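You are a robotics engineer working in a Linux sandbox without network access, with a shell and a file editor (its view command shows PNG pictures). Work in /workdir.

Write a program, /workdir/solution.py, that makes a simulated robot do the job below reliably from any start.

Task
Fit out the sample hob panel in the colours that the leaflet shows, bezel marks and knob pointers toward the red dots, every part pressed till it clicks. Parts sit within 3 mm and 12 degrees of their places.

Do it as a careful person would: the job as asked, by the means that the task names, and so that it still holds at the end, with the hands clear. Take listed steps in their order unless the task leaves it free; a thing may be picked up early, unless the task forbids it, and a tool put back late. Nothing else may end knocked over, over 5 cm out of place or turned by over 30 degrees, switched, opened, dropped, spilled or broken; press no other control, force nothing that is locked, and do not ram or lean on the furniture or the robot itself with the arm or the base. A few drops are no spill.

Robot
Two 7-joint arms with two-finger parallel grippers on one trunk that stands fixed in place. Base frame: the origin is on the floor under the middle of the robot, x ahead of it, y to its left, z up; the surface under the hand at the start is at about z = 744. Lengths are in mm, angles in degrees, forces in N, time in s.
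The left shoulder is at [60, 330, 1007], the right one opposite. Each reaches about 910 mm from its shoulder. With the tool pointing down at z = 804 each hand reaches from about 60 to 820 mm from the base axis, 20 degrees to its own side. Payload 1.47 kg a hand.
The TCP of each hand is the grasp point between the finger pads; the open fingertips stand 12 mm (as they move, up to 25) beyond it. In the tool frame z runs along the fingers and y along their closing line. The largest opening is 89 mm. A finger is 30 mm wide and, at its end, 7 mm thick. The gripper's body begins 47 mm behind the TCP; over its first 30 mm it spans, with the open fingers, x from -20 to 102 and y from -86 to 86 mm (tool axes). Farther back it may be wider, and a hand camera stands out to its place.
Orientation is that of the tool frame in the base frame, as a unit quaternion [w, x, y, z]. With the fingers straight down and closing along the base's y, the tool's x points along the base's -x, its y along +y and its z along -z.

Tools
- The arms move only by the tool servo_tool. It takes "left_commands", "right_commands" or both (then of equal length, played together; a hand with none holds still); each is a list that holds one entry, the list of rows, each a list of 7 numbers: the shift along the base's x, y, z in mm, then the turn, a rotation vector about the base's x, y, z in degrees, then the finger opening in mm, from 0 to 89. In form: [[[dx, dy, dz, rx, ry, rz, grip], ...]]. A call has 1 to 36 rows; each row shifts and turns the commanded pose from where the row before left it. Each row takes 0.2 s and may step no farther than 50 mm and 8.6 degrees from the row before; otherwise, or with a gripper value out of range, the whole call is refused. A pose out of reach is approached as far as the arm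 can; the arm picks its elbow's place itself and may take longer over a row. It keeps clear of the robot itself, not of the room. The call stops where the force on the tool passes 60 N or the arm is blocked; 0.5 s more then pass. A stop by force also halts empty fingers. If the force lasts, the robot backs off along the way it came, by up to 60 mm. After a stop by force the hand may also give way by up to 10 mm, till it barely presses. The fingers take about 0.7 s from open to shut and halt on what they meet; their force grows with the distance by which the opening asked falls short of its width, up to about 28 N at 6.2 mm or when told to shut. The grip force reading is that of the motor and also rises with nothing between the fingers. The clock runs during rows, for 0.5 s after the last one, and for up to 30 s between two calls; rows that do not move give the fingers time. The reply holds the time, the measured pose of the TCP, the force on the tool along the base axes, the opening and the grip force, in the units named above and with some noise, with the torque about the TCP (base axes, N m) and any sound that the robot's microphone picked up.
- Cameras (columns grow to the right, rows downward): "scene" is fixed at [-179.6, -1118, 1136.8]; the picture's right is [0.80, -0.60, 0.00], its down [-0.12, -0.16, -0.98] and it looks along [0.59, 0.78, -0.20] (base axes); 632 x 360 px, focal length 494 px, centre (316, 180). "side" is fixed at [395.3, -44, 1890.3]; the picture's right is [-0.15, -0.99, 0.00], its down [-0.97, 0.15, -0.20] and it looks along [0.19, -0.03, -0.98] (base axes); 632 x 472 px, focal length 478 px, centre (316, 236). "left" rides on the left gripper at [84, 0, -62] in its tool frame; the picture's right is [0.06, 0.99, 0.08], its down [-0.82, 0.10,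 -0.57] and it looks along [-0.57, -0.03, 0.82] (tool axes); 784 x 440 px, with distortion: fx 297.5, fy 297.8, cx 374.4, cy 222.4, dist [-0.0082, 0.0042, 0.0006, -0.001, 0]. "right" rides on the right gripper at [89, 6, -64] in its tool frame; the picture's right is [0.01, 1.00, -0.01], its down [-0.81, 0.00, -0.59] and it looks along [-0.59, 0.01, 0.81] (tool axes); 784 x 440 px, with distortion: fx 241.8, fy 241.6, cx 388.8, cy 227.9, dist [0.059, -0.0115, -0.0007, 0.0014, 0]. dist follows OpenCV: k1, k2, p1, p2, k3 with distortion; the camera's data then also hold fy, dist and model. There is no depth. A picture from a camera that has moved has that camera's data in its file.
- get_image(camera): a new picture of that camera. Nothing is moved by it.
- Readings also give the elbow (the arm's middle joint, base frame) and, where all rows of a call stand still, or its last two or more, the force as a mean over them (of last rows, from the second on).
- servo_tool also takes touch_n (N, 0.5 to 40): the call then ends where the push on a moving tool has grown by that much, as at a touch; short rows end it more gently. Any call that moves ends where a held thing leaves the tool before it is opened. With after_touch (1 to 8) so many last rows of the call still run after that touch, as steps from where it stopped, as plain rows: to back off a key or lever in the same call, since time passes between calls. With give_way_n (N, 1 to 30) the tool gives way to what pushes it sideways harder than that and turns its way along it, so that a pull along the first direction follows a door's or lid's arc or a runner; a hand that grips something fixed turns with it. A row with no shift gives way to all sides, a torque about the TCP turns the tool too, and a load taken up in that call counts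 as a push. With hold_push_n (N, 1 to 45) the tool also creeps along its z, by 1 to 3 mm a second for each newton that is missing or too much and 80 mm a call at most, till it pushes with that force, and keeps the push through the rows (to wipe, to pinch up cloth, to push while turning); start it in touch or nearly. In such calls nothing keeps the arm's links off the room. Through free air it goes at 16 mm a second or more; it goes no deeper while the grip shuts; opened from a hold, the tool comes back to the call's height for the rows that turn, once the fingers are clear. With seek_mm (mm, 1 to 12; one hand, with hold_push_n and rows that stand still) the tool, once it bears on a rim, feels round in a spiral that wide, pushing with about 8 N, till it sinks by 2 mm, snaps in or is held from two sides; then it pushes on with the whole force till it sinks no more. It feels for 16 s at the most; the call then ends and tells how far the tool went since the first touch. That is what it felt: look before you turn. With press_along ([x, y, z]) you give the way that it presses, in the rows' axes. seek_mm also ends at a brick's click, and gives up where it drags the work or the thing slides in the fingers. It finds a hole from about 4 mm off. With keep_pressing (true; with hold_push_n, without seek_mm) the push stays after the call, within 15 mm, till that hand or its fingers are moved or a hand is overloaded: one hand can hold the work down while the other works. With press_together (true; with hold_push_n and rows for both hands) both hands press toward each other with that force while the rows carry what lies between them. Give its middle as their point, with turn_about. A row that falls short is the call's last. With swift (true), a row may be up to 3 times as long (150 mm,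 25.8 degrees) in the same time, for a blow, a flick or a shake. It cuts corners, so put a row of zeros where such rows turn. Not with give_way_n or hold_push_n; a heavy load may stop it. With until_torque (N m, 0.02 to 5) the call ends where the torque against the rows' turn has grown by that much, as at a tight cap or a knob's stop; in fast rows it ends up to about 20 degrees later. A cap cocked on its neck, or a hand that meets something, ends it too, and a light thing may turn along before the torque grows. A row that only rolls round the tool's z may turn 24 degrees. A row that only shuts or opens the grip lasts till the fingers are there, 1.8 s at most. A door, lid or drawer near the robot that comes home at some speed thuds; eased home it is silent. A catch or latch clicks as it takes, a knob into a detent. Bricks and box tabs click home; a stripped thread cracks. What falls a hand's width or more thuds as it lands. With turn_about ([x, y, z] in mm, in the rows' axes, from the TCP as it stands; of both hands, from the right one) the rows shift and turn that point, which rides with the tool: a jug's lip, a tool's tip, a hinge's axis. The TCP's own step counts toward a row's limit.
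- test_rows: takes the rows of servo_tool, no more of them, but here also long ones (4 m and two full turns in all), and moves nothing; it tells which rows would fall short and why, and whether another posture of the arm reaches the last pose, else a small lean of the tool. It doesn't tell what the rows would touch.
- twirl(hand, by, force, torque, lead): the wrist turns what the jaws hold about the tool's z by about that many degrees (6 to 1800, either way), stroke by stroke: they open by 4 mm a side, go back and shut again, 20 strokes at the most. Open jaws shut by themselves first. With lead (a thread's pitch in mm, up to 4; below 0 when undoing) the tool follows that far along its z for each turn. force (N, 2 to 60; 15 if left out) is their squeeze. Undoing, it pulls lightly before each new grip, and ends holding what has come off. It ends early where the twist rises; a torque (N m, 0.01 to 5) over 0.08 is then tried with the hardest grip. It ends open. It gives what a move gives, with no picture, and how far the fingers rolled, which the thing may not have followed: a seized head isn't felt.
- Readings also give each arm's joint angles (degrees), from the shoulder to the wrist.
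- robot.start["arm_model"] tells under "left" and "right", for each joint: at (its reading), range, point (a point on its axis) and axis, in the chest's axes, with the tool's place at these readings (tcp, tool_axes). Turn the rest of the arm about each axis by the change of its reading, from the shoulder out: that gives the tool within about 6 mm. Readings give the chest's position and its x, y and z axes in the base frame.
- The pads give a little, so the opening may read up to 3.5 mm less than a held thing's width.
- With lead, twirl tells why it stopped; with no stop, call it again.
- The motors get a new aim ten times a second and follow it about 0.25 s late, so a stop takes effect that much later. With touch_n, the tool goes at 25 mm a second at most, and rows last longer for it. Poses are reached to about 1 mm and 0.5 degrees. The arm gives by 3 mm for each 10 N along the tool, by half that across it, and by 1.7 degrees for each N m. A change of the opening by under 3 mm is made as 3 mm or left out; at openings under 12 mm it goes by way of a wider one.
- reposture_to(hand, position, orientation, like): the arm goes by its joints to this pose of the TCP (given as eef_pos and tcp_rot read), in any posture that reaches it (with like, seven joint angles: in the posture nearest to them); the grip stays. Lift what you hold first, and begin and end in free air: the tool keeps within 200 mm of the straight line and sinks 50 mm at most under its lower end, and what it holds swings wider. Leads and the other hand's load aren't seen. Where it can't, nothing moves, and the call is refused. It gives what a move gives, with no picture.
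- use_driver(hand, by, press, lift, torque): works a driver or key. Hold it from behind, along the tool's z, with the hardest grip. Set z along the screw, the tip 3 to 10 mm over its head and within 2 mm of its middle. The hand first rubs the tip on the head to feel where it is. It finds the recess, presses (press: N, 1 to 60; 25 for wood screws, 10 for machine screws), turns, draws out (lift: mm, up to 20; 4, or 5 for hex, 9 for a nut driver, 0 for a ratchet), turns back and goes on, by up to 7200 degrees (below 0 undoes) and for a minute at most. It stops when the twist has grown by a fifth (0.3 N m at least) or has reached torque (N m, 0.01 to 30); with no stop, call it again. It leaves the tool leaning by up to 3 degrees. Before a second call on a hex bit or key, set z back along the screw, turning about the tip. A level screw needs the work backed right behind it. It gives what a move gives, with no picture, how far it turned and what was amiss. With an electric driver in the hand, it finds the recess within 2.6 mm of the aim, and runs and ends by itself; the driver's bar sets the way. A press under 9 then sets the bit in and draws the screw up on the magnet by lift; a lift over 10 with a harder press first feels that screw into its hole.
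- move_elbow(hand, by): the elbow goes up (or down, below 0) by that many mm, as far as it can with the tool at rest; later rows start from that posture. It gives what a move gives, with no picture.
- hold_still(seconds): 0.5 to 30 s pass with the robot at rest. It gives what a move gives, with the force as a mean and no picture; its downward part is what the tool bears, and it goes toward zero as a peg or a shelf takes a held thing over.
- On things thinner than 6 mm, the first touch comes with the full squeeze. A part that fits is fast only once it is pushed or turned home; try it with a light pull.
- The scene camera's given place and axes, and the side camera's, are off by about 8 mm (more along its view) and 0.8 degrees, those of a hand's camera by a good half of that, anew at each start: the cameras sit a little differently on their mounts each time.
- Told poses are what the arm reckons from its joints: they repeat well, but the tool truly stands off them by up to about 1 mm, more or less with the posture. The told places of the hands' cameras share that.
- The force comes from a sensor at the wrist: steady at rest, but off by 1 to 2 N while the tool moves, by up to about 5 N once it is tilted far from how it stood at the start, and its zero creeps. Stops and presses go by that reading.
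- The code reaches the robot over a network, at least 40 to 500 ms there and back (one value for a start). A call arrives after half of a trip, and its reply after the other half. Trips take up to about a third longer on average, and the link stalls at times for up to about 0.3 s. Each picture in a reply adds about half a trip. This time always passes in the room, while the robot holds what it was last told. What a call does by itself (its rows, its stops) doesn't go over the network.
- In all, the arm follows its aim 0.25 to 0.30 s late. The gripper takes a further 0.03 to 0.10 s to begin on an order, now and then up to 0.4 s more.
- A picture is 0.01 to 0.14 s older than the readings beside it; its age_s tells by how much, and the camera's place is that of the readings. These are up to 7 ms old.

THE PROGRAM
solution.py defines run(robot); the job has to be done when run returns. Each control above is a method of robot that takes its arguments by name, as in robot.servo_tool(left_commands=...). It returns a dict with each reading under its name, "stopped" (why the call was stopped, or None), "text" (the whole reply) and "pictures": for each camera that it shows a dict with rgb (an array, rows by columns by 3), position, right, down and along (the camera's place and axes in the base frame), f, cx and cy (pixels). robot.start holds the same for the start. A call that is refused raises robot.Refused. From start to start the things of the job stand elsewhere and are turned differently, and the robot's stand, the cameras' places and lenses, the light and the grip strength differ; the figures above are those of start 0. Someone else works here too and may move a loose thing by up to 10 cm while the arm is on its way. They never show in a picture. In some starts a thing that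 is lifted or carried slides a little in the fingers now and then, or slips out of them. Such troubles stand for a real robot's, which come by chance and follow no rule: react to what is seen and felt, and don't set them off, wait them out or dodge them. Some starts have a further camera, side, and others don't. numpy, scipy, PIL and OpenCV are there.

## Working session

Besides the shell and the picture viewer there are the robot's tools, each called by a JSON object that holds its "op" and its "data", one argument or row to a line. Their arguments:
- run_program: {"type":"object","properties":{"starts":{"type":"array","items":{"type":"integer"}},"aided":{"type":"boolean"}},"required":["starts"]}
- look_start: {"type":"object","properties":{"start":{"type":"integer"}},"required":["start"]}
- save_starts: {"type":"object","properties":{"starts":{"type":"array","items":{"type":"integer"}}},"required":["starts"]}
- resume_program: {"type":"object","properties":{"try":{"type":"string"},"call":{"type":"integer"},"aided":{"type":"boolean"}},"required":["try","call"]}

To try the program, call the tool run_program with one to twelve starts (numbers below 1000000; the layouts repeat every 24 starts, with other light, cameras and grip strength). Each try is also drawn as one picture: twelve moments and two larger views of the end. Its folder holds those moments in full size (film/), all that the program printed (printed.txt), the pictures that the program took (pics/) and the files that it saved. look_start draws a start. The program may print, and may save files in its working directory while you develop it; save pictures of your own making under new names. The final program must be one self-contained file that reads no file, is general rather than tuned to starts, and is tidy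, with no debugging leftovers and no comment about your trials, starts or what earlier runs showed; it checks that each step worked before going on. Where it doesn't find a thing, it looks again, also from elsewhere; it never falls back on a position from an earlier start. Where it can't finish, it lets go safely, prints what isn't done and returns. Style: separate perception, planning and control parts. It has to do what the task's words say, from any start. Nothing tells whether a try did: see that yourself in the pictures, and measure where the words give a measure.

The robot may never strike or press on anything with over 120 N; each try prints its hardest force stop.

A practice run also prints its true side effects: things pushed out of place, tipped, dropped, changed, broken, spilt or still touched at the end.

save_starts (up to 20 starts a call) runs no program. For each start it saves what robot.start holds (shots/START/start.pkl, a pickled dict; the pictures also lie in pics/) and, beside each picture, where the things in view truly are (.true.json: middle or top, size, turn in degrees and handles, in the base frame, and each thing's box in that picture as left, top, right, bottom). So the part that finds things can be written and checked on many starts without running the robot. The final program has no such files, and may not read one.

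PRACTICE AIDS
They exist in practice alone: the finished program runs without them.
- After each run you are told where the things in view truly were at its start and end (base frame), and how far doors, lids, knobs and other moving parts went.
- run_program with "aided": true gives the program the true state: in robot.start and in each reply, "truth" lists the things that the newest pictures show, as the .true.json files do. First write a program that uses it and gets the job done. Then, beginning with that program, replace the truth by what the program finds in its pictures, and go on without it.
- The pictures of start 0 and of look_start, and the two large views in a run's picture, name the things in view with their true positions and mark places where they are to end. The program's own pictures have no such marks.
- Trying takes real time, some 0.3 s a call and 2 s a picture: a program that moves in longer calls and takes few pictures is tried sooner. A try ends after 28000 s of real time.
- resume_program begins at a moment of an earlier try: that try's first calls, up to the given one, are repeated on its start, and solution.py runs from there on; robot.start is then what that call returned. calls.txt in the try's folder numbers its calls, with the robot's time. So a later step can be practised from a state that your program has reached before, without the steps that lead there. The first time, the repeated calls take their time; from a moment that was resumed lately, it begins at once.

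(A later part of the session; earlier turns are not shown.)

```bash
cd /workdir && cat src/80_job.py
```

```text
# ======================================================================================
# The job
# ======================================================================================

MAX_TROUBLES = 10  # with one seat, before it is given up
MAX_MARK_ERROR = 5.0


class Job:
    def __init__(self, robot):
        self.arms = {hand: Arm(robot, hand) for hand in SIDE}
        self.arm = None    # the one at work; the other is parked
        self.world = None
        self.part = None   # the one being handled

    # ---- Moving about ----

    def use(self, hand):
        """Makes a hand the working one, with the other one out of its way."""
        self.park(self.arms[other_hand(hand)])
        self.arm = self.arms[hand]
        if self.world and self.arm.wound_up and not self.arm.load:
            self.unwind(self.arm)

    def unwind(self, arm):
        """Brings an arm back to its easy posture, high over the table."""
        high = easy_stance(arm.hand, arm.stance).at_height(self.world.table_z + 170.0)
        try:
            arm.follow(self.way_to(high, arm))
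        except OutOfReach:
            if arm.position[2] < self.world.table_z + 100.0:
                arm.shift(high.position - arm.position)
        arm.reposture(high)

    def park(self, arm):
        goal = parking(arm.hand)
        if not arm.is_at(goal, 20.0, 10.0):
            if self.world:
                self.travel(goal, arm)
            if arm.wound_up or not self.world:
                arm.reposture(goal)

    def way_to(self, goal, arm):
        if not self.world or (level_distance(arm.position, goal.position) < 25.0
                              and arm.is_at(goal, 300.0, 25.0)):
            return [goal]
        hang = 30.0
        if arm.load:
            hang = max(hang, *(-arm.load.hang(axes)[2] for axes in (arm.axes, goal.axes, tool_axes(0.0))))
        hang += max(abs(goal.lean), abs(arm.stance.lean)) / 4
        return plan_way(self.world, arm.hand, arm.stance, goal, hang)

    def travel(self, goal, arm=None):
        arm = arm or self.arm
        try:
            arm.follow(self.way_to(goal, arm))
        except OutOfReach:
            if self.world:
                self.unwind(arm)
            else:
                arm.reposture(easy_stance(arm.hand, arm.stance).shifted(40.0 * UP))
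            arm.follow(self.way_to(goal, arm))

    def tour(self, hand, stances):
        """Pictures from those of the stances, all high over the table, that the hand reaches."""
        views = []
        for stance in stances:
            self.use(hand)
            self.arm.grip = OPEN
            with contextlib.suppress(OutOfReach):
                self.travel(stance)
                views.append(self.arm.look())
        return views

    def look_at(self, point, distance):
        """Pictures of a point from several sides."""
        hand = nearest_hands(point)[0]
        stances = viewing_stances(self.world, hand, point, distance)
        return self.tour(hand, stances[::-1 if roll_of(hand, self.arms[hand].stance) > 0 else 1])

    def look_over_table(self, again):
        return [view for hand in SIDE for view in self.tour(hand, survey_stances(hand, again))]

    def look_behind(self):
        return [view for hand in SIDE for view in self.tour(hand, far_side_stances(hand))]

    # ---- Getting to know the table ----

    def survey(self):
        """Finds the panel, the leaflet and the parts, and calibrates the cameras."""
        for arm in self.arms.values():
            self.park(arm)
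        views = self.look_over_table(False)
        panel = find_panel(views)
        if not panel:
            views += self.look_over_table(True)
            panel = find_panel(views)
        if not panel:
            raise Trouble("the panel can't be found")
        panel = self.calibrate_cameras(views, panel)
        views = [view.corrected(self.arms[view.hand].mount_error, self.arms[view.hand].tint)
                 for view in views]
        leaflet = find_leaflet(views, panel) or find_leaflet(self.look_behind(), panel)
        if not leaflet:
            raise Trouble("the leaflet can't be found")
        note("leaflet", leaflet)
        self.world = World(panel, leaflet)
        for view in views:
            self.world.observe(view)
        self.world.learn_hues()

    def calibrate_cameras(self, far_views, panel):
        views = []
        for rise in (0.0, 40.0, 15.0):
            for hand in reversed(SIDE):
                views += self.tour(hand, calibration_stances(hand, panel, rise))
            panel, errors, counts, miss = calibrate(far_views + views, panel)
            note("cal", panel, errors, counts, miss)
            if min(counts.values()) >= 24 and miss < 0.6:
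                break
        else:
            raise Trouble("the panel's marks can't be made out")
        for hand, arm in self.arms.items():
            arm.mount_error = errors[hand]
            arm.tint = plate_tint([view.corrected(errors[hand]) for view in views
                                   if view.hand == hand], panel)
        return panel

    def read_leaflet(self):
        """The steps of the job, with the colours that the leaflet's chart shows."""
        misfits, leads = 0.0, [0.0]
        for hand, stance in reading_stances(self.world):
            views = self.tour(hand, [stance])
            if not views:
                continue
            chart = find_chart(views[0], self.world.leaflet)
            self.arm.move(drawn_in(hand, stance.shifted(60.0 * self.world.leaflet.axes[:, 2])))
            if chart is not None:
                misfits = misfits + chart_misfits(chart)
                colours, leads = zip(*map(best_order, misfits, (KNOB_COLOURS, CAP_COLOURS)))
                note("read", hand, stance, colours, leads)
                if min(leads) > 0.25:
                    break
        if min(leads) < 0.05:
            raise Trouble("the leaflet can't be read")
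        return plan_steps(*colours)

    def inspect(self, wanted, place):
        """Looks closely at what lies at a place; tells whether it is the wanted part."""
        note("inspect", wanted.name, place)
        views = self.look_at(place, 175.0) or self.look_at(place, 260.0)
        finder = StrayFinder(views, self.world, wanted)
        for nearer in finder.places(place, 50.0)[:1] if views else []:
            part = finder.pose(nearer)
            note("pose", part)
            if part.score > (0.26 if part.kind is BEZEL else 0.4):
                self.world.add(replace(part, inspected=True))
                return True
        return False

    def search(self, seat, near=None, may_be_tipped=False):
        """Looks for a seat's part: round the place where it was lost, then all over the table."""
        world, wanted = self.world, self.world.seated(seat)
        known = list(world.parts)
        looks = [functools.partial(self.look_over_table, again) for again in (True, False)]
        if near is not None:
            looks.insert(0, functools.partial(self.look_at, at_height(near, world.table_z), 290.0))
        for look in looks:
            views = look()
            for view in views:
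                world.observe(view)
            found = world.take_unaccounted(wanted, known)
            upright = [part for part in found if part.name == wanted.name and part.score > 0.62
                       and not (part.kind.pointed and part.angle is None)]
            if upright and not may_be_tipped:
                world.add(max(upright, key=lambda part: part.score))
                return
            centre = world.panel.middle if near is None else near
            places = StrayFinder(views, world, wanted).places(centre, 900.0) if views else []
            if any(self.inspect(wanted, place) for place in places[:4]):
                return
        seat.troubles += MAX_TROUBLES // 2

    # ---- Taking a part and putting it down ----

    def approach(self, seat=None):
        """Hovers by the part until a close look confirms it; returns a grasp, if there is one."""
        world, arm = self.world, self.arm
        for _ in range(5):
            before = self.part
            grasp = plan_grasp(world, arm.hand, before, arm.stance.yaw, seat)
            if grasp is None:
                return None
            hover = grasp.stance(before).at_height(max(before.middle(world.scale)[2] + 64.0,
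                                                       world.table_z + 72.0))
            arm.grip = min(grasp.opening + 10.0, OPEN)
            if not world.lies_well(before) or (before.inspected and not seat):
                self.travel(hover)
                return grasp
            self.travel(hover_stance(world, arm.hand, hover, arm.grip))
            seen = [part for part in world.observe(arm.look())
                    if part.name == before.name and overlap(part, before)]
            if not seen or (before.kind.pointed and seen[0].angle is None):
                if before.inspected:
                    world.add(before)
                    return None
                if seen:
                    raise Trouble(f"the {before.name} shows no mark")
                raise Gone(f"the {before.name} is not where it was")
            self.part = seen[0]
            turned = wrap(grasp.stance(self.part).yaw - hover.yaw)
            if abs(turned) < 12.0 and grasp_room(world, arm.hand, self.part, grasp) > min(
                    grasp_room(world, arm.hand, before, grasp, self.part) - 1.0, 1.0):
                return grasp
        raise Trouble(f"the {self.part.name} can't be made out")

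    def pick(self, grasp):
        world, arm, part = self.world, self.arm, self.part
        stance = grasp.stance(part)
        depth = 2 * (part.middle(world.scale) - part.foot)[2] - grasp.tip_height + 4.0
        world.failed_grasps.append(stance)
        arm.grip = grasp.opening
        arm.move(stance.at_height(arm.position[2]))
        arm.move_exactly(stance.shifted(depth * UP))
        arm.feel_down(arm.position[2] - stance.position[2], force=5.0, pace=3.0)
        if arm.position[2] > stance.position[2] + np.clip(depth - 8.5, 1.5, 6.0):
            raise Trouble(f"the fingers met something by the {part.name}")
        arm.set_grip(0.0)
        if arm.gap < 5.0:
            raise Gone(f"the {part.name} is not between the fingers")
        if abs(arm.gap - grasp.width) > (10.0 if stance.lean or part.tipped else 2.0):
            raise Trouble(f"the fingers closed to {arm.gap} mm on the {part.name}")
        world.failed_grasps.pop()
        world.forget(part)
        arm.load = Load(part, world.scale, arm.stance)

    def put_down(self, takers):
        """Sets the load on a free spot of the table, and returns it as it should stand there."""
        world, arm, load = self.world, self.arm, self.arm.load
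        down = plan_set_down(world, arm.hand, load, arm.stance, takers)
        self.travel(down.shifted(45.0 * UP))
        arm.move(down.shifted(10.0 * UP))
        arm.feel_down(18.0)
        foot = at_height(arm.position + load.hang(arm.axes), world.table_z)
        arm.release(max(2 * world.scale * load.part.kind.radius - arm.gap, 0.0) + 12.0)
        arm.move(down.shifted(50.0 * UP))
        angle = None if load.part.angle is None else down.yaw - load.twist
        return replace(load.part, foot=foot, angle=angle)

    def pass_over(self):
        """Passes an upturned load to the other hand, which takes it by its top."""
        world, giver, taker = self.world, self.arm, self.arms[other_hand(self.arm.hand)]
        load, kind = giver.load, giver.load.part.kind
        for arm in (giver, taker):
            meeting = meeting_stance(world, arm.hand)
            self.travel(drawn_in(arm.hand, arm.stance).at_height(meeting.position[2]), arm)
            arm.grip = 0.0
            arm.move(meeting)
        taker.rotate([0.0, 90.0, 0.0])
        ahead, back = taker.axes[:, 2], taker.position
        try:
            top = giver.position + giver.axes @ [load.middle[0], 0.0, load.points[:, 2].max()]
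            for _ in range(2):
                taker.shift(top - (tip_length(0.0) + 9.0) * ahead - taker.position)
            if not taker.shift(14.0 * ahead, 1.0, touch_n=2.0):
                raise Trouble(f"the {taker.hand} hand does not find the {load.part.name}")
            width = np.ptp(load.points[:, 0]) if kind.length else world.scale * kind.width
            grip_at = taker.position + ahead * (tip_length(0.0) - tip_length(width)
                                                + world.scale * kind.top_grip)
            taker.shift(-4.0 * ahead)
            for short in (0.0, 0.8, 1.6):
                taker.set_grip(max(width + 12.0, 38.0))
                for _ in range(2):
                    taker.shift(grip_at - short * ahead - taker.position, 3.0)
                taker.set_grip(0.0)
                if -3.0 < taker.gap - width < (0.9 if width < 30.0 else 5.0):
                    break
            else:
                taker.set_grip(max(width + 12.0, 38.0))
                raise Trouble(f"the {taker.hand} hand gets no hold on the {load.part.name}")
            giver.release(16.0)
            hang = tip_length(width) + world.scale * (kind.height - kind.top_grip)
            upright = replace(load.part, foot=-hang * UP, angle=load.twist + 90.0, tilt=0.0)
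            taker.load = Load(upright, world.scale, Stance(np.zeros(3), 0.0))
        finally:
            taker.shift(back - taker.position)
            taker.rotate([0.0, -90.0, 0.0])
        self.use(taker.hand)

    def bring_near(self, seat):
        """Moves the part to where it can be taken for its seat, and rights it on the way."""
        grasp = None
        for hand in nearest_hands(self.part.foot):
            if not grasp and plan_grasp(self.world, hand, self.part, 0.0):
                self.use(hand)
                grasp = self.approach()
        if not grasp:
            raise Trouble(f"the {self.part.name} can't be gripped")
        lay_well = self.world.lies_well(self.part) and not self.part.inspected
        self.pick(grasp)
        if (self.part.tilt == 180.0 and not grasp.lean
                and (self.world.lies_low(self.part) or self.part.kind is LENS)):
            self.pass_over()
        self.part = self.put_down(hands_over(self.world.seated(seat).foot))
        if lay_well:
            self.world.add(self.part)
        elif not self.inspect(self.part, self.part.foot + 10.0 * UP):
            raise Trouble(f"the {self.part.name} has rolled away")

    # ---- Fitting a part ----

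    def insert(self, seat):
        """Lets the load into its seat and leaves it there."""
        world, arm = self.world, self.arm
        yaw = seat_yaw(world, arm.hand, seat, arm.load.twist)
        hang = arm.load.hang(tool_axes(yaw))
        home = Stance(world.seated(seat).foot - hang, yaw)
        over = home.at_height(world.free_height(home.position, home.position) + max(-hang[2], 30) + 14)
        for stance in beside_seat(world, arm.hand, arm.stance, over) + [over]:
            self.travel(stance)
        lead_in = world.scale * seat.kind.lead_in
        arm.sounds.clear()
        for radius in (3.0, 4.0, 6.0, 8.0):
            arm.move_exactly(home.shifted((lead_in + 7.0) * UP))
            arm.feel_down(lead_in + 10.0, force=2.0)
            note("proud", arm.position - home.position)
            touch = arm.position[2]
            if touch - home.position[2] > 2.6 and not arm.heard_click():
                arm.seek(radius, 4.5)
                note("proud", arm.position - home.position)
            if arm.position[2] - home.position[2] < min(lead_in / 2, 3.2) + 0.3 or arm.heard_click():
                break
            # A load that has slid in the fingers is home while the tool still stands high.
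            if (touch - arm.position[2] > 2.0 or radius > 3.0) and arm.is_held_sideways():
                break
            arm.shift((lead_in + 7.0 + home.position[2] - arm.position[2]) * UP, 3.0)
        else:
            raise Trouble(f"the {seat.name} does not go in")
        arm.release(8.0)
        seat.filled = True

    def align(self, seat):
        """Checks that a part's mark points to its red dot, and turns it there if it doesn't."""
        world, arm = self.world, self.arm
        part = world.seated(seat)
        part.foot = part.foot + CLICK_TRAVEL * UP
        width = world.scale * part.kind.width
        grasp = Grasp(0.0, 0.0, width, 4.0, world.scale * part.kind.grip_height, 0.0)
        above = grasp.stance(part).shifted((world.scale * part.kind.height + 24.0) * UP)
        for tries_left in (2, 1, 0):
            arm.move(replace(above, yaw=arm.stance.yaw))
            if part.kind is KNOB:
                arm.follow([replace(above, yaw=part.angle + np.clip(wrap(arm.stance.yaw - part.angle),
                                                                    -40.0, 40.0))])
            angle = PartFinder(arm.look(), world.scale).mark_angle(part)
            if angle is None:
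                raise Trouble(f"the {seat.name} shows no mark")
            error = wrap(angle - part.angle)
            note("mark error", error)
            if abs(error) <= MAX_MARK_ERROR + 3.0 * arm.heard_click():
                return
            if not tries_left or abs(error) > 50.0:
                raise Trouble(f"the {seat.name} points {abs(error):.0f} degrees off")
            twist = error / 2 if part.kind is KNOB else arm.stance.yaw - part.angle
            grip = replace(grasp, twist=twist).stance(part)
            arm.grip = grasp.opening
            arm.move(replace(above, yaw=grip.yaw))
            arm.move_exactly(grip)
            arm.set_grip(0.0)
            arm.rotate([0.0, 0.0, -error])
            arm.release(8.0)

    def press(self, seat):
        """Presses a part that rests in its seat until it clicks."""
        world, arm = self.world, self.arm
        part, gap = world.seated(seat), world.scale * seat.kind.press_gap
        top = Stance(part.foot + (world.scale * part.kind.height + tip_length(gap)) * UP,
                     arm.stance.yaw)
        presses = []
        while True:
            seat.clicked = arm.heard_click()
            if arm.position[2] < top.position[2] + 15.0:
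                arm.move(top.shifted(18.0 * UP))
            if seat.clicked:
                return
            if len(presses) == 2 or (seat.kind is LENS and PRESS_FORCES[-1] in presses):
                raise NoClick(f"the {seat.name} does not click")
            top.yaw = press_yaw(arm.hand, part, top.yaw)
            arm.grip = gap
            arm.move(top.shifted(16.0 * UP))
            arm.move_exactly(top.shifted(10.0 * UP))
            arm.feel_down(13.0)
            proud = arm.position[2] - top.position[2]
            note("top", arm.position - top.position)
            if not -1.5 < proud < max(world.scale * seat.kind.lead_in - 1.5, 3.5):
                raise Trouble(f"the {seat.name} stands {proud:.1f} mm proud")
            presses.append(arm.press_until_click())
            note("top after", arm.position - top.position)

    def advance(self, seat):
        """Fits the part in its seat, or brings it a step nearer to that."""
        hands = fitting_hands(self.world, self.part, seat)
        for hand in sorted(hands, key=lambda hand: hand != self.arm.hand):
            if plan_grasp(self.world, hand, self.part, 0.0, seat):
                self.use(hand)
                grasp = self.approach(seat)
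                if grasp:
                    self.pick(grasp)
                    self.insert(seat)
                    if seat.kind.pointed:
                        self.align(seat)
                    self.press(seat)
                    return
        seat.troubles += 1
        self.bring_near(seat)

    # ---- When something goes wrong ----

    def empty_hands(self):
        """Puts down what a hand holds, opens the fingers and draws them up."""
        for arm in sorted(self.arms.values(), key=lambda arm: not arm.load):
            if arm.load:
                self.use(arm.hand)
                try:
                    self.put_down(SIDE)
                except Trouble:
                    if arm.load:
                        arm.feel_down(arm.position[2] - self.world.table_z, pace=4.0)
                        arm.release(12.0)
            if arm is self.arm:
                if 5.0 < arm.gap and arm.grip < arm.gap - 3.0:
                    arm.release(8.0)
                arm.shift(max(self.world.table_z + 115.0 - arm.position[2], 1.0) * UP)

    def recover(self, seat, trouble):
        """Gets back to a state from which the seat can be tried again."""
        world = self.world
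        seat.troubles += 1
        self.empty_hands()
        seat.filled = seat.clicked
        if self.part and not seat.clicked:
            world.forget(self.part)
            if world.lacks(seat):
                self.search(seat, self.arm.position, not isinstance(trouble, Gone))
        if isinstance(trouble, NoClick) and seat.kind is LENS:
            # The lens looks the same from both faces, but clicks only the right way up.
            for lens in world.parts_for(seat):
                lens.tilt = lens.tilt or 180.0

    # ---- The whole of it ----

    def do_step(self, step):
        while seats := [seat for seat in step if not seat.clicked and seat.troubles < MAX_TROUBLES
                        and (seat.under is None or seat.under.clicked)]:
            seat, self.part = choose_task(self.world, seats, self.arm.hand)
            note("===", seat.name, self.part)
            try:
                try:
                    if self.part:
                        self.advance(seat)
                    else:
                        self.search(seat)
                except Trouble as trouble:
                    print(f"Trying again: {trouble}.")
                    note("TROUBLE", trouble)
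                    self.recover(seat, trouble)
            except Trouble as trouble:
                print(f"While recovering: {trouble}.")
                note("TROUBLE2", trouble)

    def work(self):
        self.survey()
        steps = self.read_leaflet()
        self.world.seats = [seat for step in steps for seat in step]
        for step in steps:
            self.do_step(step)

    def finish(self):
        """Clears the hands, and tells what isn't done."""
        seats = self.world.seats if self.world else []
        undone = [seat.name for seat in seats if not seat.clicked] if seats else ["everything"]
        print(f"Not done: {', '.join(undone)}." if undone else "All parts have clicked home.")
        if self.world:
            self.empty_hands()
        for arm in sorted(self.arms.values(), key=lambda arm: arm is not self.arm):
            arm.grip = OPEN
            self.travel(last_stance(arm.hand), arm)


def run(robot):
    job = Job(robot)
    for stage in (job.work, job.finish):
        try:
            stage()
        except Exception as trouble:
            print(f"Stopped: {trouble}.")
```

```bash
cd /workdir && cat src/60_plan.py
```

```text
# ======================================================================================
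# Planning
# ======================================================================================

ARM_REACH = 632.0   # from the shoulder to the wrist, short of the full stretch
WRIST = (76.0, 247.0)  # how far it stands off the tool's axis and behind the TCP
MAX_ROLL = 150.0    # of the last joint, short of its end
LEANS = (0.0, 15.0, 25.0, 35.0, 45.0, 55.0, 62.0)
CAMERA = np.array([88.0, 0.0, -63.0])  # roughly, in the tool frame


@dataclass
class Stance:
    """A pose of the tool with its closing line level."""

    position: np.ndarray
    yaw: float
    lean: float = 0.0

    @property
    def axes(self):
        return tool_axes(self.yaw, self.lean)

    def shifted(self, shift):
        return Stance(self.position + shift, self.yaw, self.lean)

    def at_height(self, z):
        return Stance(at_height(self.position, z), self.yaw, self.lean)

    def is_like(self, other):
        return (level_distance(self.position, other.position) < 12.0
                and abs(wrap(self.yaw - other.yaw, 180.0)) < 15.0)


@dataclass
class Grasp:
    """How a part is taken: by what width, and with the tool how turned and shifted against it."""

    twist: float
    lean: float
    width: float
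    margin: float     # on each side of it while the fingers are open
    tip_height: float  # over its foot
    ahead: float      # of its middle, toward the camera's side

    def stance(self, part):
        yaw = wrap((part.angle or 0.0) + self.twist)
        edge = -14.0 * np.sign(self.lean)
        lowest = part.foot + self.tip_height * UP + self.ahead * direction(yaw)
        lowest = lowest + edge * (1.0 if part.tipped else 0.2) * direction(yaw)
        return Stance(lowest - tool_axes(yaw, self.lean) @ [edge, 0.0, tip_length(self.width)], yaw,
                      self.lean)

    @property
    def opening(self):
        return self.width + 2 * self.margin


class Load:
    """A part as it sits in a gripper."""

    def __init__(self, part, scale, stance):
        self.part = part
        self.middle = (part.middle(scale) - stance.position) @ stance.axes * [1.0, 0.0, 1.0]
        self.points = np.vstack(part.shape(scale)) @ stance.axes + self.middle
        self.axis = part.axes[:, 2] @ stance.axes
        self.twist = stance.yaw - (part.angle or 0.0)
        if part.kind.length:
            self.twist -= wrap(self.twist, 90.0)

    def hang(self, axes):
        """From the TCP to the part's foot, with the tool turned like this."""
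        return at_height(axes @ self.middle, (self.points @ axes[2]).min())

    def tilt(self, lean):
        return math.degrees(math.acos(np.clip(tool_axes(0.0, lean)[2] @ self.axis, -1.0, 1.0)))


def plan_steps(knob_colours, cap_colours):
    """The seats, grouped in the leaflet's steps."""
    bezels = [Seat(BEZEL, u) for u in SPINDLE_U]
    knobs = [Seat(KNOB, seat.u, colour, seat) for seat, colour in zip(bezels, knob_colours)]
    caps = [Seat(CAP, seat.u, colour, seat) for seat, colour in zip(knobs, cap_colours)]
    return [bezels, knobs, caps, [Seat(KEY, STUD_U), Seat(LENS, TIMER_U)]]


# ---- What the arms reach ---------------------------------------------------------------


def other_hand(hand):
    return "left" if hand == "right" else "right"


def nearest_hands(point):
    return sorted(SIDE, key=lambda hand: level_distance(point, SHOULDER[hand]))


def azimuth(hand, point):
    return heading(np.asarray(point)[:2] - SHOULDER[hand][:2])


def roll_of(hand, stance):
    """The last joint's angle, roughly: zero with the camera on the side away from the shoulder."""
    return wrap(stance.yaw - azimuth(hand, stance.position))


def stretch(hand, stance):
    """How far the wrist stands from the shoulder."""
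    along = stance.axes[:, 2]
    flange = stance.position - WRIST[1] * along - SHOULDER[hand]
    ahead = flange @ along
    return math.hypot(ahead, np.linalg.norm(flange - ahead * along) - WRIST[0])


def in_reach(hand, stance, spare=0.0):
    return (200.0 < stretch(hand, stance) < ARM_REACH - spare
            and abs(roll_of(hand, stance)) <= MAX_ROLL
            and SIDE[hand] * stance.position[1] > -270.0)


def hands_over(point, spare=0.0):
    """The hands that reach a point with the fingers straight down, the nearer one first."""
    return [hand for hand in nearest_hands(point)
            if in_reach(hand, Stance(point + 70.0 * UP, azimuth(hand, point)), spare)]


def gripper_points(hand, stance, gap):
    """Points on the outside of the fingers, the gripper, its camera and the wrist."""
    points = finger_points(gap, np.linspace(-17.5, 17.5, 7), (0, 4, 8, 12, 17, 23, 30, 40, 50, 60, 72))
    points.append(box_corners((-25.0, 38.0), (-60.0, 0.0, 60.0), (-47.0,)))
    points.append(box_corners((-40.0, 40.0), (-45.0, 0.0, 45.0), (-80.0, -150.0, -WRIST[1])))
    points.append(box_corners((60.0, 85.0, 112.0), (-35.0, 0.0, 35.0), (-47.0, -110.0)))
    if abs(roll_of(hand, stance)) < 70.0:
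        points.append(box_corners((-WRIST[0] - 45.0,), (-45.0, 0.0, 45.0), (-215.0, -280.0)))
    return stance.position + np.concatenate(points) @ stance.axes.T


def parking(hand):
    return Stance(np.array([480.0, 610.0 * SIDE[hand], 940.0]), 0.0)


def last_stance(hand):
    """High over the near edge of the table, with the panel in sight."""
    return Stance(np.array([470.0, 200.0 * SIDE[hand], 1000.0]), 0.0, 35.0)


def drawn_in(hand, stance):
    """The stance moved to a distance from the shoulder at which it can rise and lean freely."""
    distance = level_distance(stance.position, SHOULDER[hand])
    shift = np.clip(distance, 450.0, 620.0) - distance
    return stance.shifted(shift * direction(azimuth(hand, stance.position)))


def easy_stance(hand, stance):
    """A stance near this one, with the fingers straight down, in which the tool turns freely."""
    return replace(drawn_in(hand, stance), lean=0.0)


def plan_way(world, hand, start, goal, hang):
    """Stances that lead up, over the things on the table and down; the load hangs that far."""
    corners = [start, goal]
    if abs(start.lean - goal.lean) > 12.0 or (goal.lean and abs(wrap(start.yaw - goal.yaw)) > 45.0):
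        corners[1:1] = [easy_stance(hand, end) for end in corners if abs(end.lean) > 5.0]
    z = hang + 14.0 + max(world.free_height(a.position, b.position)
                          for a, b in zip(corners, corners[1:]))
    return [corner.at_height(max(z, corner.position[2])) for corner in corners] + [goal]


# ---- Which part goes where, and how it is held ------------------------------------------


def fitting_hands(world, part, seat):
    """The hands that can take a part straight from where it lies to its seat."""
    if not world.lies_well(part):
        return []
    return [hand for hand in hands_over(world.seated(seat).foot) if hand in hands_over(part.foot, 4.0)]


def choose_task(world, seats, busy_hand):
    """The seat to fill next and the part for it, with the fewest hand-overs and changes of hand."""
    parts = list({part: None for seat in seats for part in world.parts_for(seat)})
    costs = np.full((len(seats), len(parts)), 1e6)
    for (i, seat), (j, part) in itertools.product(enumerate(seats), enumerate(parts)):
        if part in world.parts_for(seat):
            costs[i, j] = (level_distance(part.foot, world.seated(seat).foot) - 5000 * part.score
                           + 1000 * (not fitting_hands(world, part, seat)))
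    tasks = [(seats[i], parts[j]) for i, j in zip(*linear_sum_assignment(costs)) if costs[i, j] < 1e6]

    def rank(task):
        seat, part = task
        hands = fitting_hands(world, part, seat) or nearest_hands(part.foot)[:1]
        return seat.troubles // 3, world.lies_well(part), busy_hand not in hands

    return min(tasks, key=rank, default=(seats[0], None))


def seat_yaw(world, hand, seat, twist):
    """The easiest yaw of the tool that has a part, held with this twist, right on its seat."""
    part = world.seated(seat)
    if part.kind.length:
        twists = [twist, twist + 180.0]
    elif part.kind.pointed:
        twists = [twist]
    else:
        twists = np.array([0.0, 15.0, -15.0, 180.0, 165.0, -165.0]) + 90.0 * (part.kind is KEY)
    ahead = azimuth(hand, part.foot)
    return min((part.angle + twist for twist in twists), key=lambda yaw: abs(wrap(yaw - ahead)))


def grasp_twists(part):
    """The tool's yaws against a part's own angle, each with the width gripped and a cost."""
    kind = part.kind
    for twist in np.arange(-180.0, 180.0, 90.0 if kind.length and not part.tipped else 10.0):
        sideways = abs(wrap(twist, 180.0))
        if part.tipped:
            width = np.ptp(part.shape(1.0) @ direction(part.angle + twist + 90.0))
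            steep = math.sin(math.radians(part.tilt))
            yield twist, width, width / 2 + steep * (sideways / 4 + 8.0 * (abs(twist) > 90.0))
        elif kind.length:
            yield twist, kind.length if sideways else kind.width, sideways / 20.0
        elif part.tilt:
            yield twist, kind.foot_width, 0.0
        elif kind is KNOB:
            yield twist, kind.width, min(sideways / 40.0, 1.0) ** 2 + 15.0 * (sideways > 40.0)
        else:
            yield twist, kind.width, 0.0


def tip_heights(part, lean, scanty):
    """How high over a part's foot the fingertips may go, the best first, at scale 1."""
    half = -part.shape(1.0)[..., 2].min()
    if part.tipped:
        heights = [max(half - depth + 0.24 * min(lean, 0.0), 1.5) for depth in (8.0, 4.0)]
    elif part.tilt:
        heights = [{KNOB: 16.0, KEY: 9.2, CAP: 6.2}.get(part.kind, part.kind.grip_height)]
    else:
        heights = [(4.5 if part.kind is KNOB else 2.0) if lean else part.kind.grip_height]
    if scanty:
        upright = abs(part.axes[2, 2])
        highest = half + (part.kind.height / 2 - 4.0) * upright - 2.0 * (1 - upright)
        heights += list(np.linspace(heights[-1], highest, 3)[1:])
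    return heights


def grasp_options(world, hand, part, lean, seat, scanty):
    """The grasps in reach at one lean, with costs; scanty ones hold by the fingers' very edges."""
    heights, aheads = tip_heights(part, lean, scanty), (0.0, 6.0, -6.0, 11.0, -11.0)[:3 + 2 * scanty]
    skirt = 2.0 * (part.kind is KNOB and not part.tilt) + 3.0 * bool(part.tilt)
    for (twist, width, cost), (rank, height), ahead in itertools.product(
            grasp_twists(part), enumerate(heights), aheads):
        grasp = Grasp(twist, lean, world.scale * width, 6.0 + skirt, world.scale * height, ahead)
        stance = grasp.stance(part)
        rolls = [roll_of(hand, stance)]
        if seat:
            goal = Stance(world.seated(seat).foot, seat_yaw(world, hand, seat, twist))
            rolls.append(roll_of(hand, goal))
        if (abs(rolls[-1]) > MAX_ROLL or (seat and cost > 10.0) or (lean > 0 and ahead > 0)
                or not in_reach(hand, stance) or not in_reach(hand, stance.shifted(60.0 * UP))):
            continue
        cost += sum((roll / 110.0) ** 4 for roll in rolls) + abs(rolls[0] - rolls[-1]) / 300.0
        cost += abs(ahead - 6.0 * (part.tipped and part.tilt > 50.0 and abs(twist) < 90.0)) / 2.5
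        cost += 3.0 * rank + 6.0 * sum(stance.is_like(other) for other in world.failed_grasps)
        yield cost, grasp
        yield cost + 2.5, replace(grasp, margin=2.5 if scanty else 3.5 + skirt / 2)


def plan_grasp(world, hand, part, present_yaw, seat=None):
    """The best clear grasp: upright and fit for the seat, or without one, leaning if need be."""
    leans = (-15.0, *LEANS) if 75.0 < part.tilt < 130.0 else LEANS
    rounds = [(1.0, 0.0)] if seat else itertools.product((1.0, 0.3, -1.5), leans)
    for least_room, lean in rounds:
        best_cost, best = math.inf, None
        for cost, grasp in sorted(grasp_options(world, hand, part, lean, seat, least_room < 1.0),
                                  key=lambda option: option[0]):
            cost += min(abs(wrap(grasp.stance(part).yaw - present_yaw)), 30.0) / 30.0
            if cost < best_cost:
                room = grasp_room(world, hand, part, grasp)
                cost += 16.0 / max(room - least_room + 1.0, 1e-6)
                if room > least_room and cost < best_cost:
                    best_cost, best = cost, grasp
        if best:
            return best
    return None


def grasp_room(world, hand, part, grasp, ignore=None):
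    """How near the gripper comes to anything else while it closes on a part."""
    stance = grasp.stance(part)
    points = np.vstack([gripper_points(hand, stance, gap) for gap in (grasp.opening, grasp.width)])
    return world.clearance(points, ignore or part).min() if points[:, 2].min() > world.table_z else -9.0


def plan_set_down(world, hand, load, stance, takers):
    """A stance that sets a load, as upright as it will go, where one of the takers can pick it."""
    lean = min((stance.lean, *LEANS), key=lambda lean: round(load.tilt(lean) / 4))
    if load.tilt(lean) > 50.0:
        lean = stance.lean
    spots = world.panel.to_base(level_grid(np.arange(-200.0, 500.0, 15.0),
                                           np.arange(-170.0, 171.0, 10.0), -PANEL_HEIGHT))
    spots = spots[world.on_table(spots)]
    room = np.minimum(world.clearance(spots) - world.scale * load.part.kind.radius, 45.0)
    way = np.linalg.norm(spots - at_height(stance.position, world.table_z), axis=1)
    rolls = sorted((-110.0, -75.0, -40.0, 0.0, 40.0, 75.0, 110.0),
                   key=lambda roll: abs(roll - roll_of(hand, stance)))
    if 50.0 < load.tilt(lean) < 130.0:
        rolls.sort(key=lambda roll: abs(wrap(roll - load.twist)))
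    elif lean - stance.lean > 35.0:
        rolls = [roll for roll in rolls if abs(roll) > 70.0]
    for index in np.argsort(way / 25.0 - room):
        spot = spots[index]
        if room[index] < 12.0 or not set(takers) & set(hands_over(spot, 25.0)):
            continue
        for roll in rolls:
            yaw = azimuth(hand, spot) + roll
            down = Stance(spot - load.hang(tool_axes(yaw, lean)), yaw, lean)
            tip = 15.0 * abs(down.axes[2, 0]) - tip_length(load.part.kind.width) * down.axes[2, 2]
            down = down.at_height(max(down.position[2], world.table_z + tip))
            points = gripper_points(hand, down, 2 * load.part.kind.radius + 14)
            if (in_reach(hand, down, 15.0) and world.clearance(points).min() > 6.0
                    and points[:, 2].min() > world.table_z - 1.0):
                return down
    raise Trouble("there is no free spot on the table")


def press_yaw(hand, part, yaw):
    """The yaw nearest to this one at which shut fingers keep off a knob's pointer."""
    if part.kind is not KNOB:
        return yaw
    ahead = azimuth(hand, part.foot)
    return min((part.angle + 75.0, part.angle - 75.0),
               key=lambda option: abs(wrap(option - ahead) - 0.7 * wrap(yaw - ahead)))


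def beside_seat(world, hand, start, over):
    """The stance from which a load crosses onto the panel by the shortest way, if it is one."""
    u, v, _ = world.panel.from_base(start.position) - world.panel.from_base(over.position)
    aside = math.copysign(world.scale * (PANEL_V + 45.0), v) * direction(world.panel.dots_heading)
    worth_it = abs(u) > 0.6 * abs(v) and abs(v) > PANEL_V
    return [over.shifted(aside)] if worth_it and in_reach(hand, over.shifted(aside), 8.0) else []


def meeting_stance(world, hand):
    """Where a hand points level at the other one, to pass a part to it or take one."""
    return Stance(np.array([470.0, 40.0 * SIDE[hand], world.table_z + 190.0]), -90.0 * SIDE[hand], 90.0)


# ---- Where to look from ------------------------------------------------------------------


def survey_stances(hand, again=False):
    """Stances from which a hand's camera takes in its half of the table."""
    side = SIDE[hand]
    if again:
        return [Stance(np.array([x, side * y, 990.0]), 0.0, 20.0)
                for x, y in ((430.0, 520.0), (430.0, 130.0), (650.0, 130.0), (650.0, 520.0))]
    return [Stance(np.array([560.0, side * y, 1020.0]), -90.0 * side, 15.0)
            for y in (470.0, 260.0, 50.0)]


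def far_side_stances(hand):
    """Stances from which a hand's camera takes in the far side of the table."""
    return [Stance(np.array([620.0, SIDE[hand] * y, 1020.0]), -15.0 * SIDE[hand], 40.0)
            for y in (400.0, 130.0)]


def calibration_stances(hand, panel, rise=0.0):
    """Stances over the spindles that differ in roll, height and lean."""
    over = panel.to_base([105.0, 0.0, rise])
    ahead = azimuth(hand, over)
    over = over - max(level_distance(over, SHOULDER[hand]) - 650.0, 0.0) * direction(ahead)
    side = SIDE[hand]
    return [Stance(over + 210.0 * UP - 30.0 * direction(ahead), ahead - 50.0 * side, 25.0),
            Stance(over + 105.0 * UP, ahead - 120.0 * side),
            Stance(over + 150.0 * UP, ahead - 40.0 * side),
            Stance(over + 100.0 * UP - 30.0 * direction(ahead), ahead + 20.0 * side, 30.0),
            Stance(over + 90.0 * UP, ahead + 50.0 * side),
            Stance(over + 120.0 * UP, ahead + 120.0 * side)]


def hover_stance(world, hand, above, gap):
    """From over a grasp, drawn back so that the fingers don't hide the part, and clear of things."""
    back = above.shifted(-20.0 * direction(above.yaw))
    hover = back if not above.lean and in_reach(hand, back) else above
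    while min(world.clearance(gripper_points(hand, end.at_height(hover.position[2]), gap)).min()
              for end in (hover, above)) < 10.0:
        hover = hover.shifted(8.0 * UP)
    return hover


def aimed_stances(world, hand, point, distance, leans):
    """Free stances with a point in plain sight of the camera, each with its line of sight."""
    floor = world.free_height(point, point, 130.0) + 15.0
    for yaw, lean, slant in itertools.product(range(-180, 180, 15), leans, (18, 26, 34)):
        axes = tool_axes(yaw, lean)
        sight = axes @ [-math.sin(math.radians(slant)), 0.0, math.cos(math.radians(slant))]
        stance = Stance(point - distance * sight - axes @ CAMERA, yaw, lean)
        if in_reach(hand, stance, 8.0) and stretch(hand, stance) > 260.0:
            points = gripper_points(hand, stance, OPEN)
            if points[:, 2].min() > floor and world.clearance(points).min() > 18.0:
                yield stance, sight


def reading_stances(world):
    """Hands and stances that show the leaflet's chart, the clearest first."""
    options = []
    for hand, distance in itertools.product(SIDE, (150.0, 175.0, 210.0, 260.0)):
        aimed = [(-sight @ world.leaflet.axes[:, 2] / distance - abs(stance.lean) * 2e-5, hand, stance)
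                 for stance, sight in aimed_stances(world, hand, world.leaflet.chart, distance,
                                                    (-30, -15, 0, 35, 50))]
        options += sorted(aimed, key=lambda option: -option[0])[:1]
    return [option[1:] for option in sorted(options, key=lambda option: -option[0])]


def viewing_stances(world, hand, point, distance):
    """Up to three stances that show a point from sides as different as can be."""
    options = [(stance, sight)
               for stance, sight in aimed_stances(world, hand, point, distance, (0, 20, 45))
               if sight[2] < -0.75]
    chosen = [max(options, key=lambda option: option[1][2])] if options else []
    for _ in range(2 * len(chosen)):
        chosen.append(min(options, key=lambda option: option[0].lean / 300.0
                          + max(option[1] @ sight for _, sight in chosen)))
    return sorted((stance for stance, _ in chosen), key=lambda stance: roll_of(hand, stance))
```

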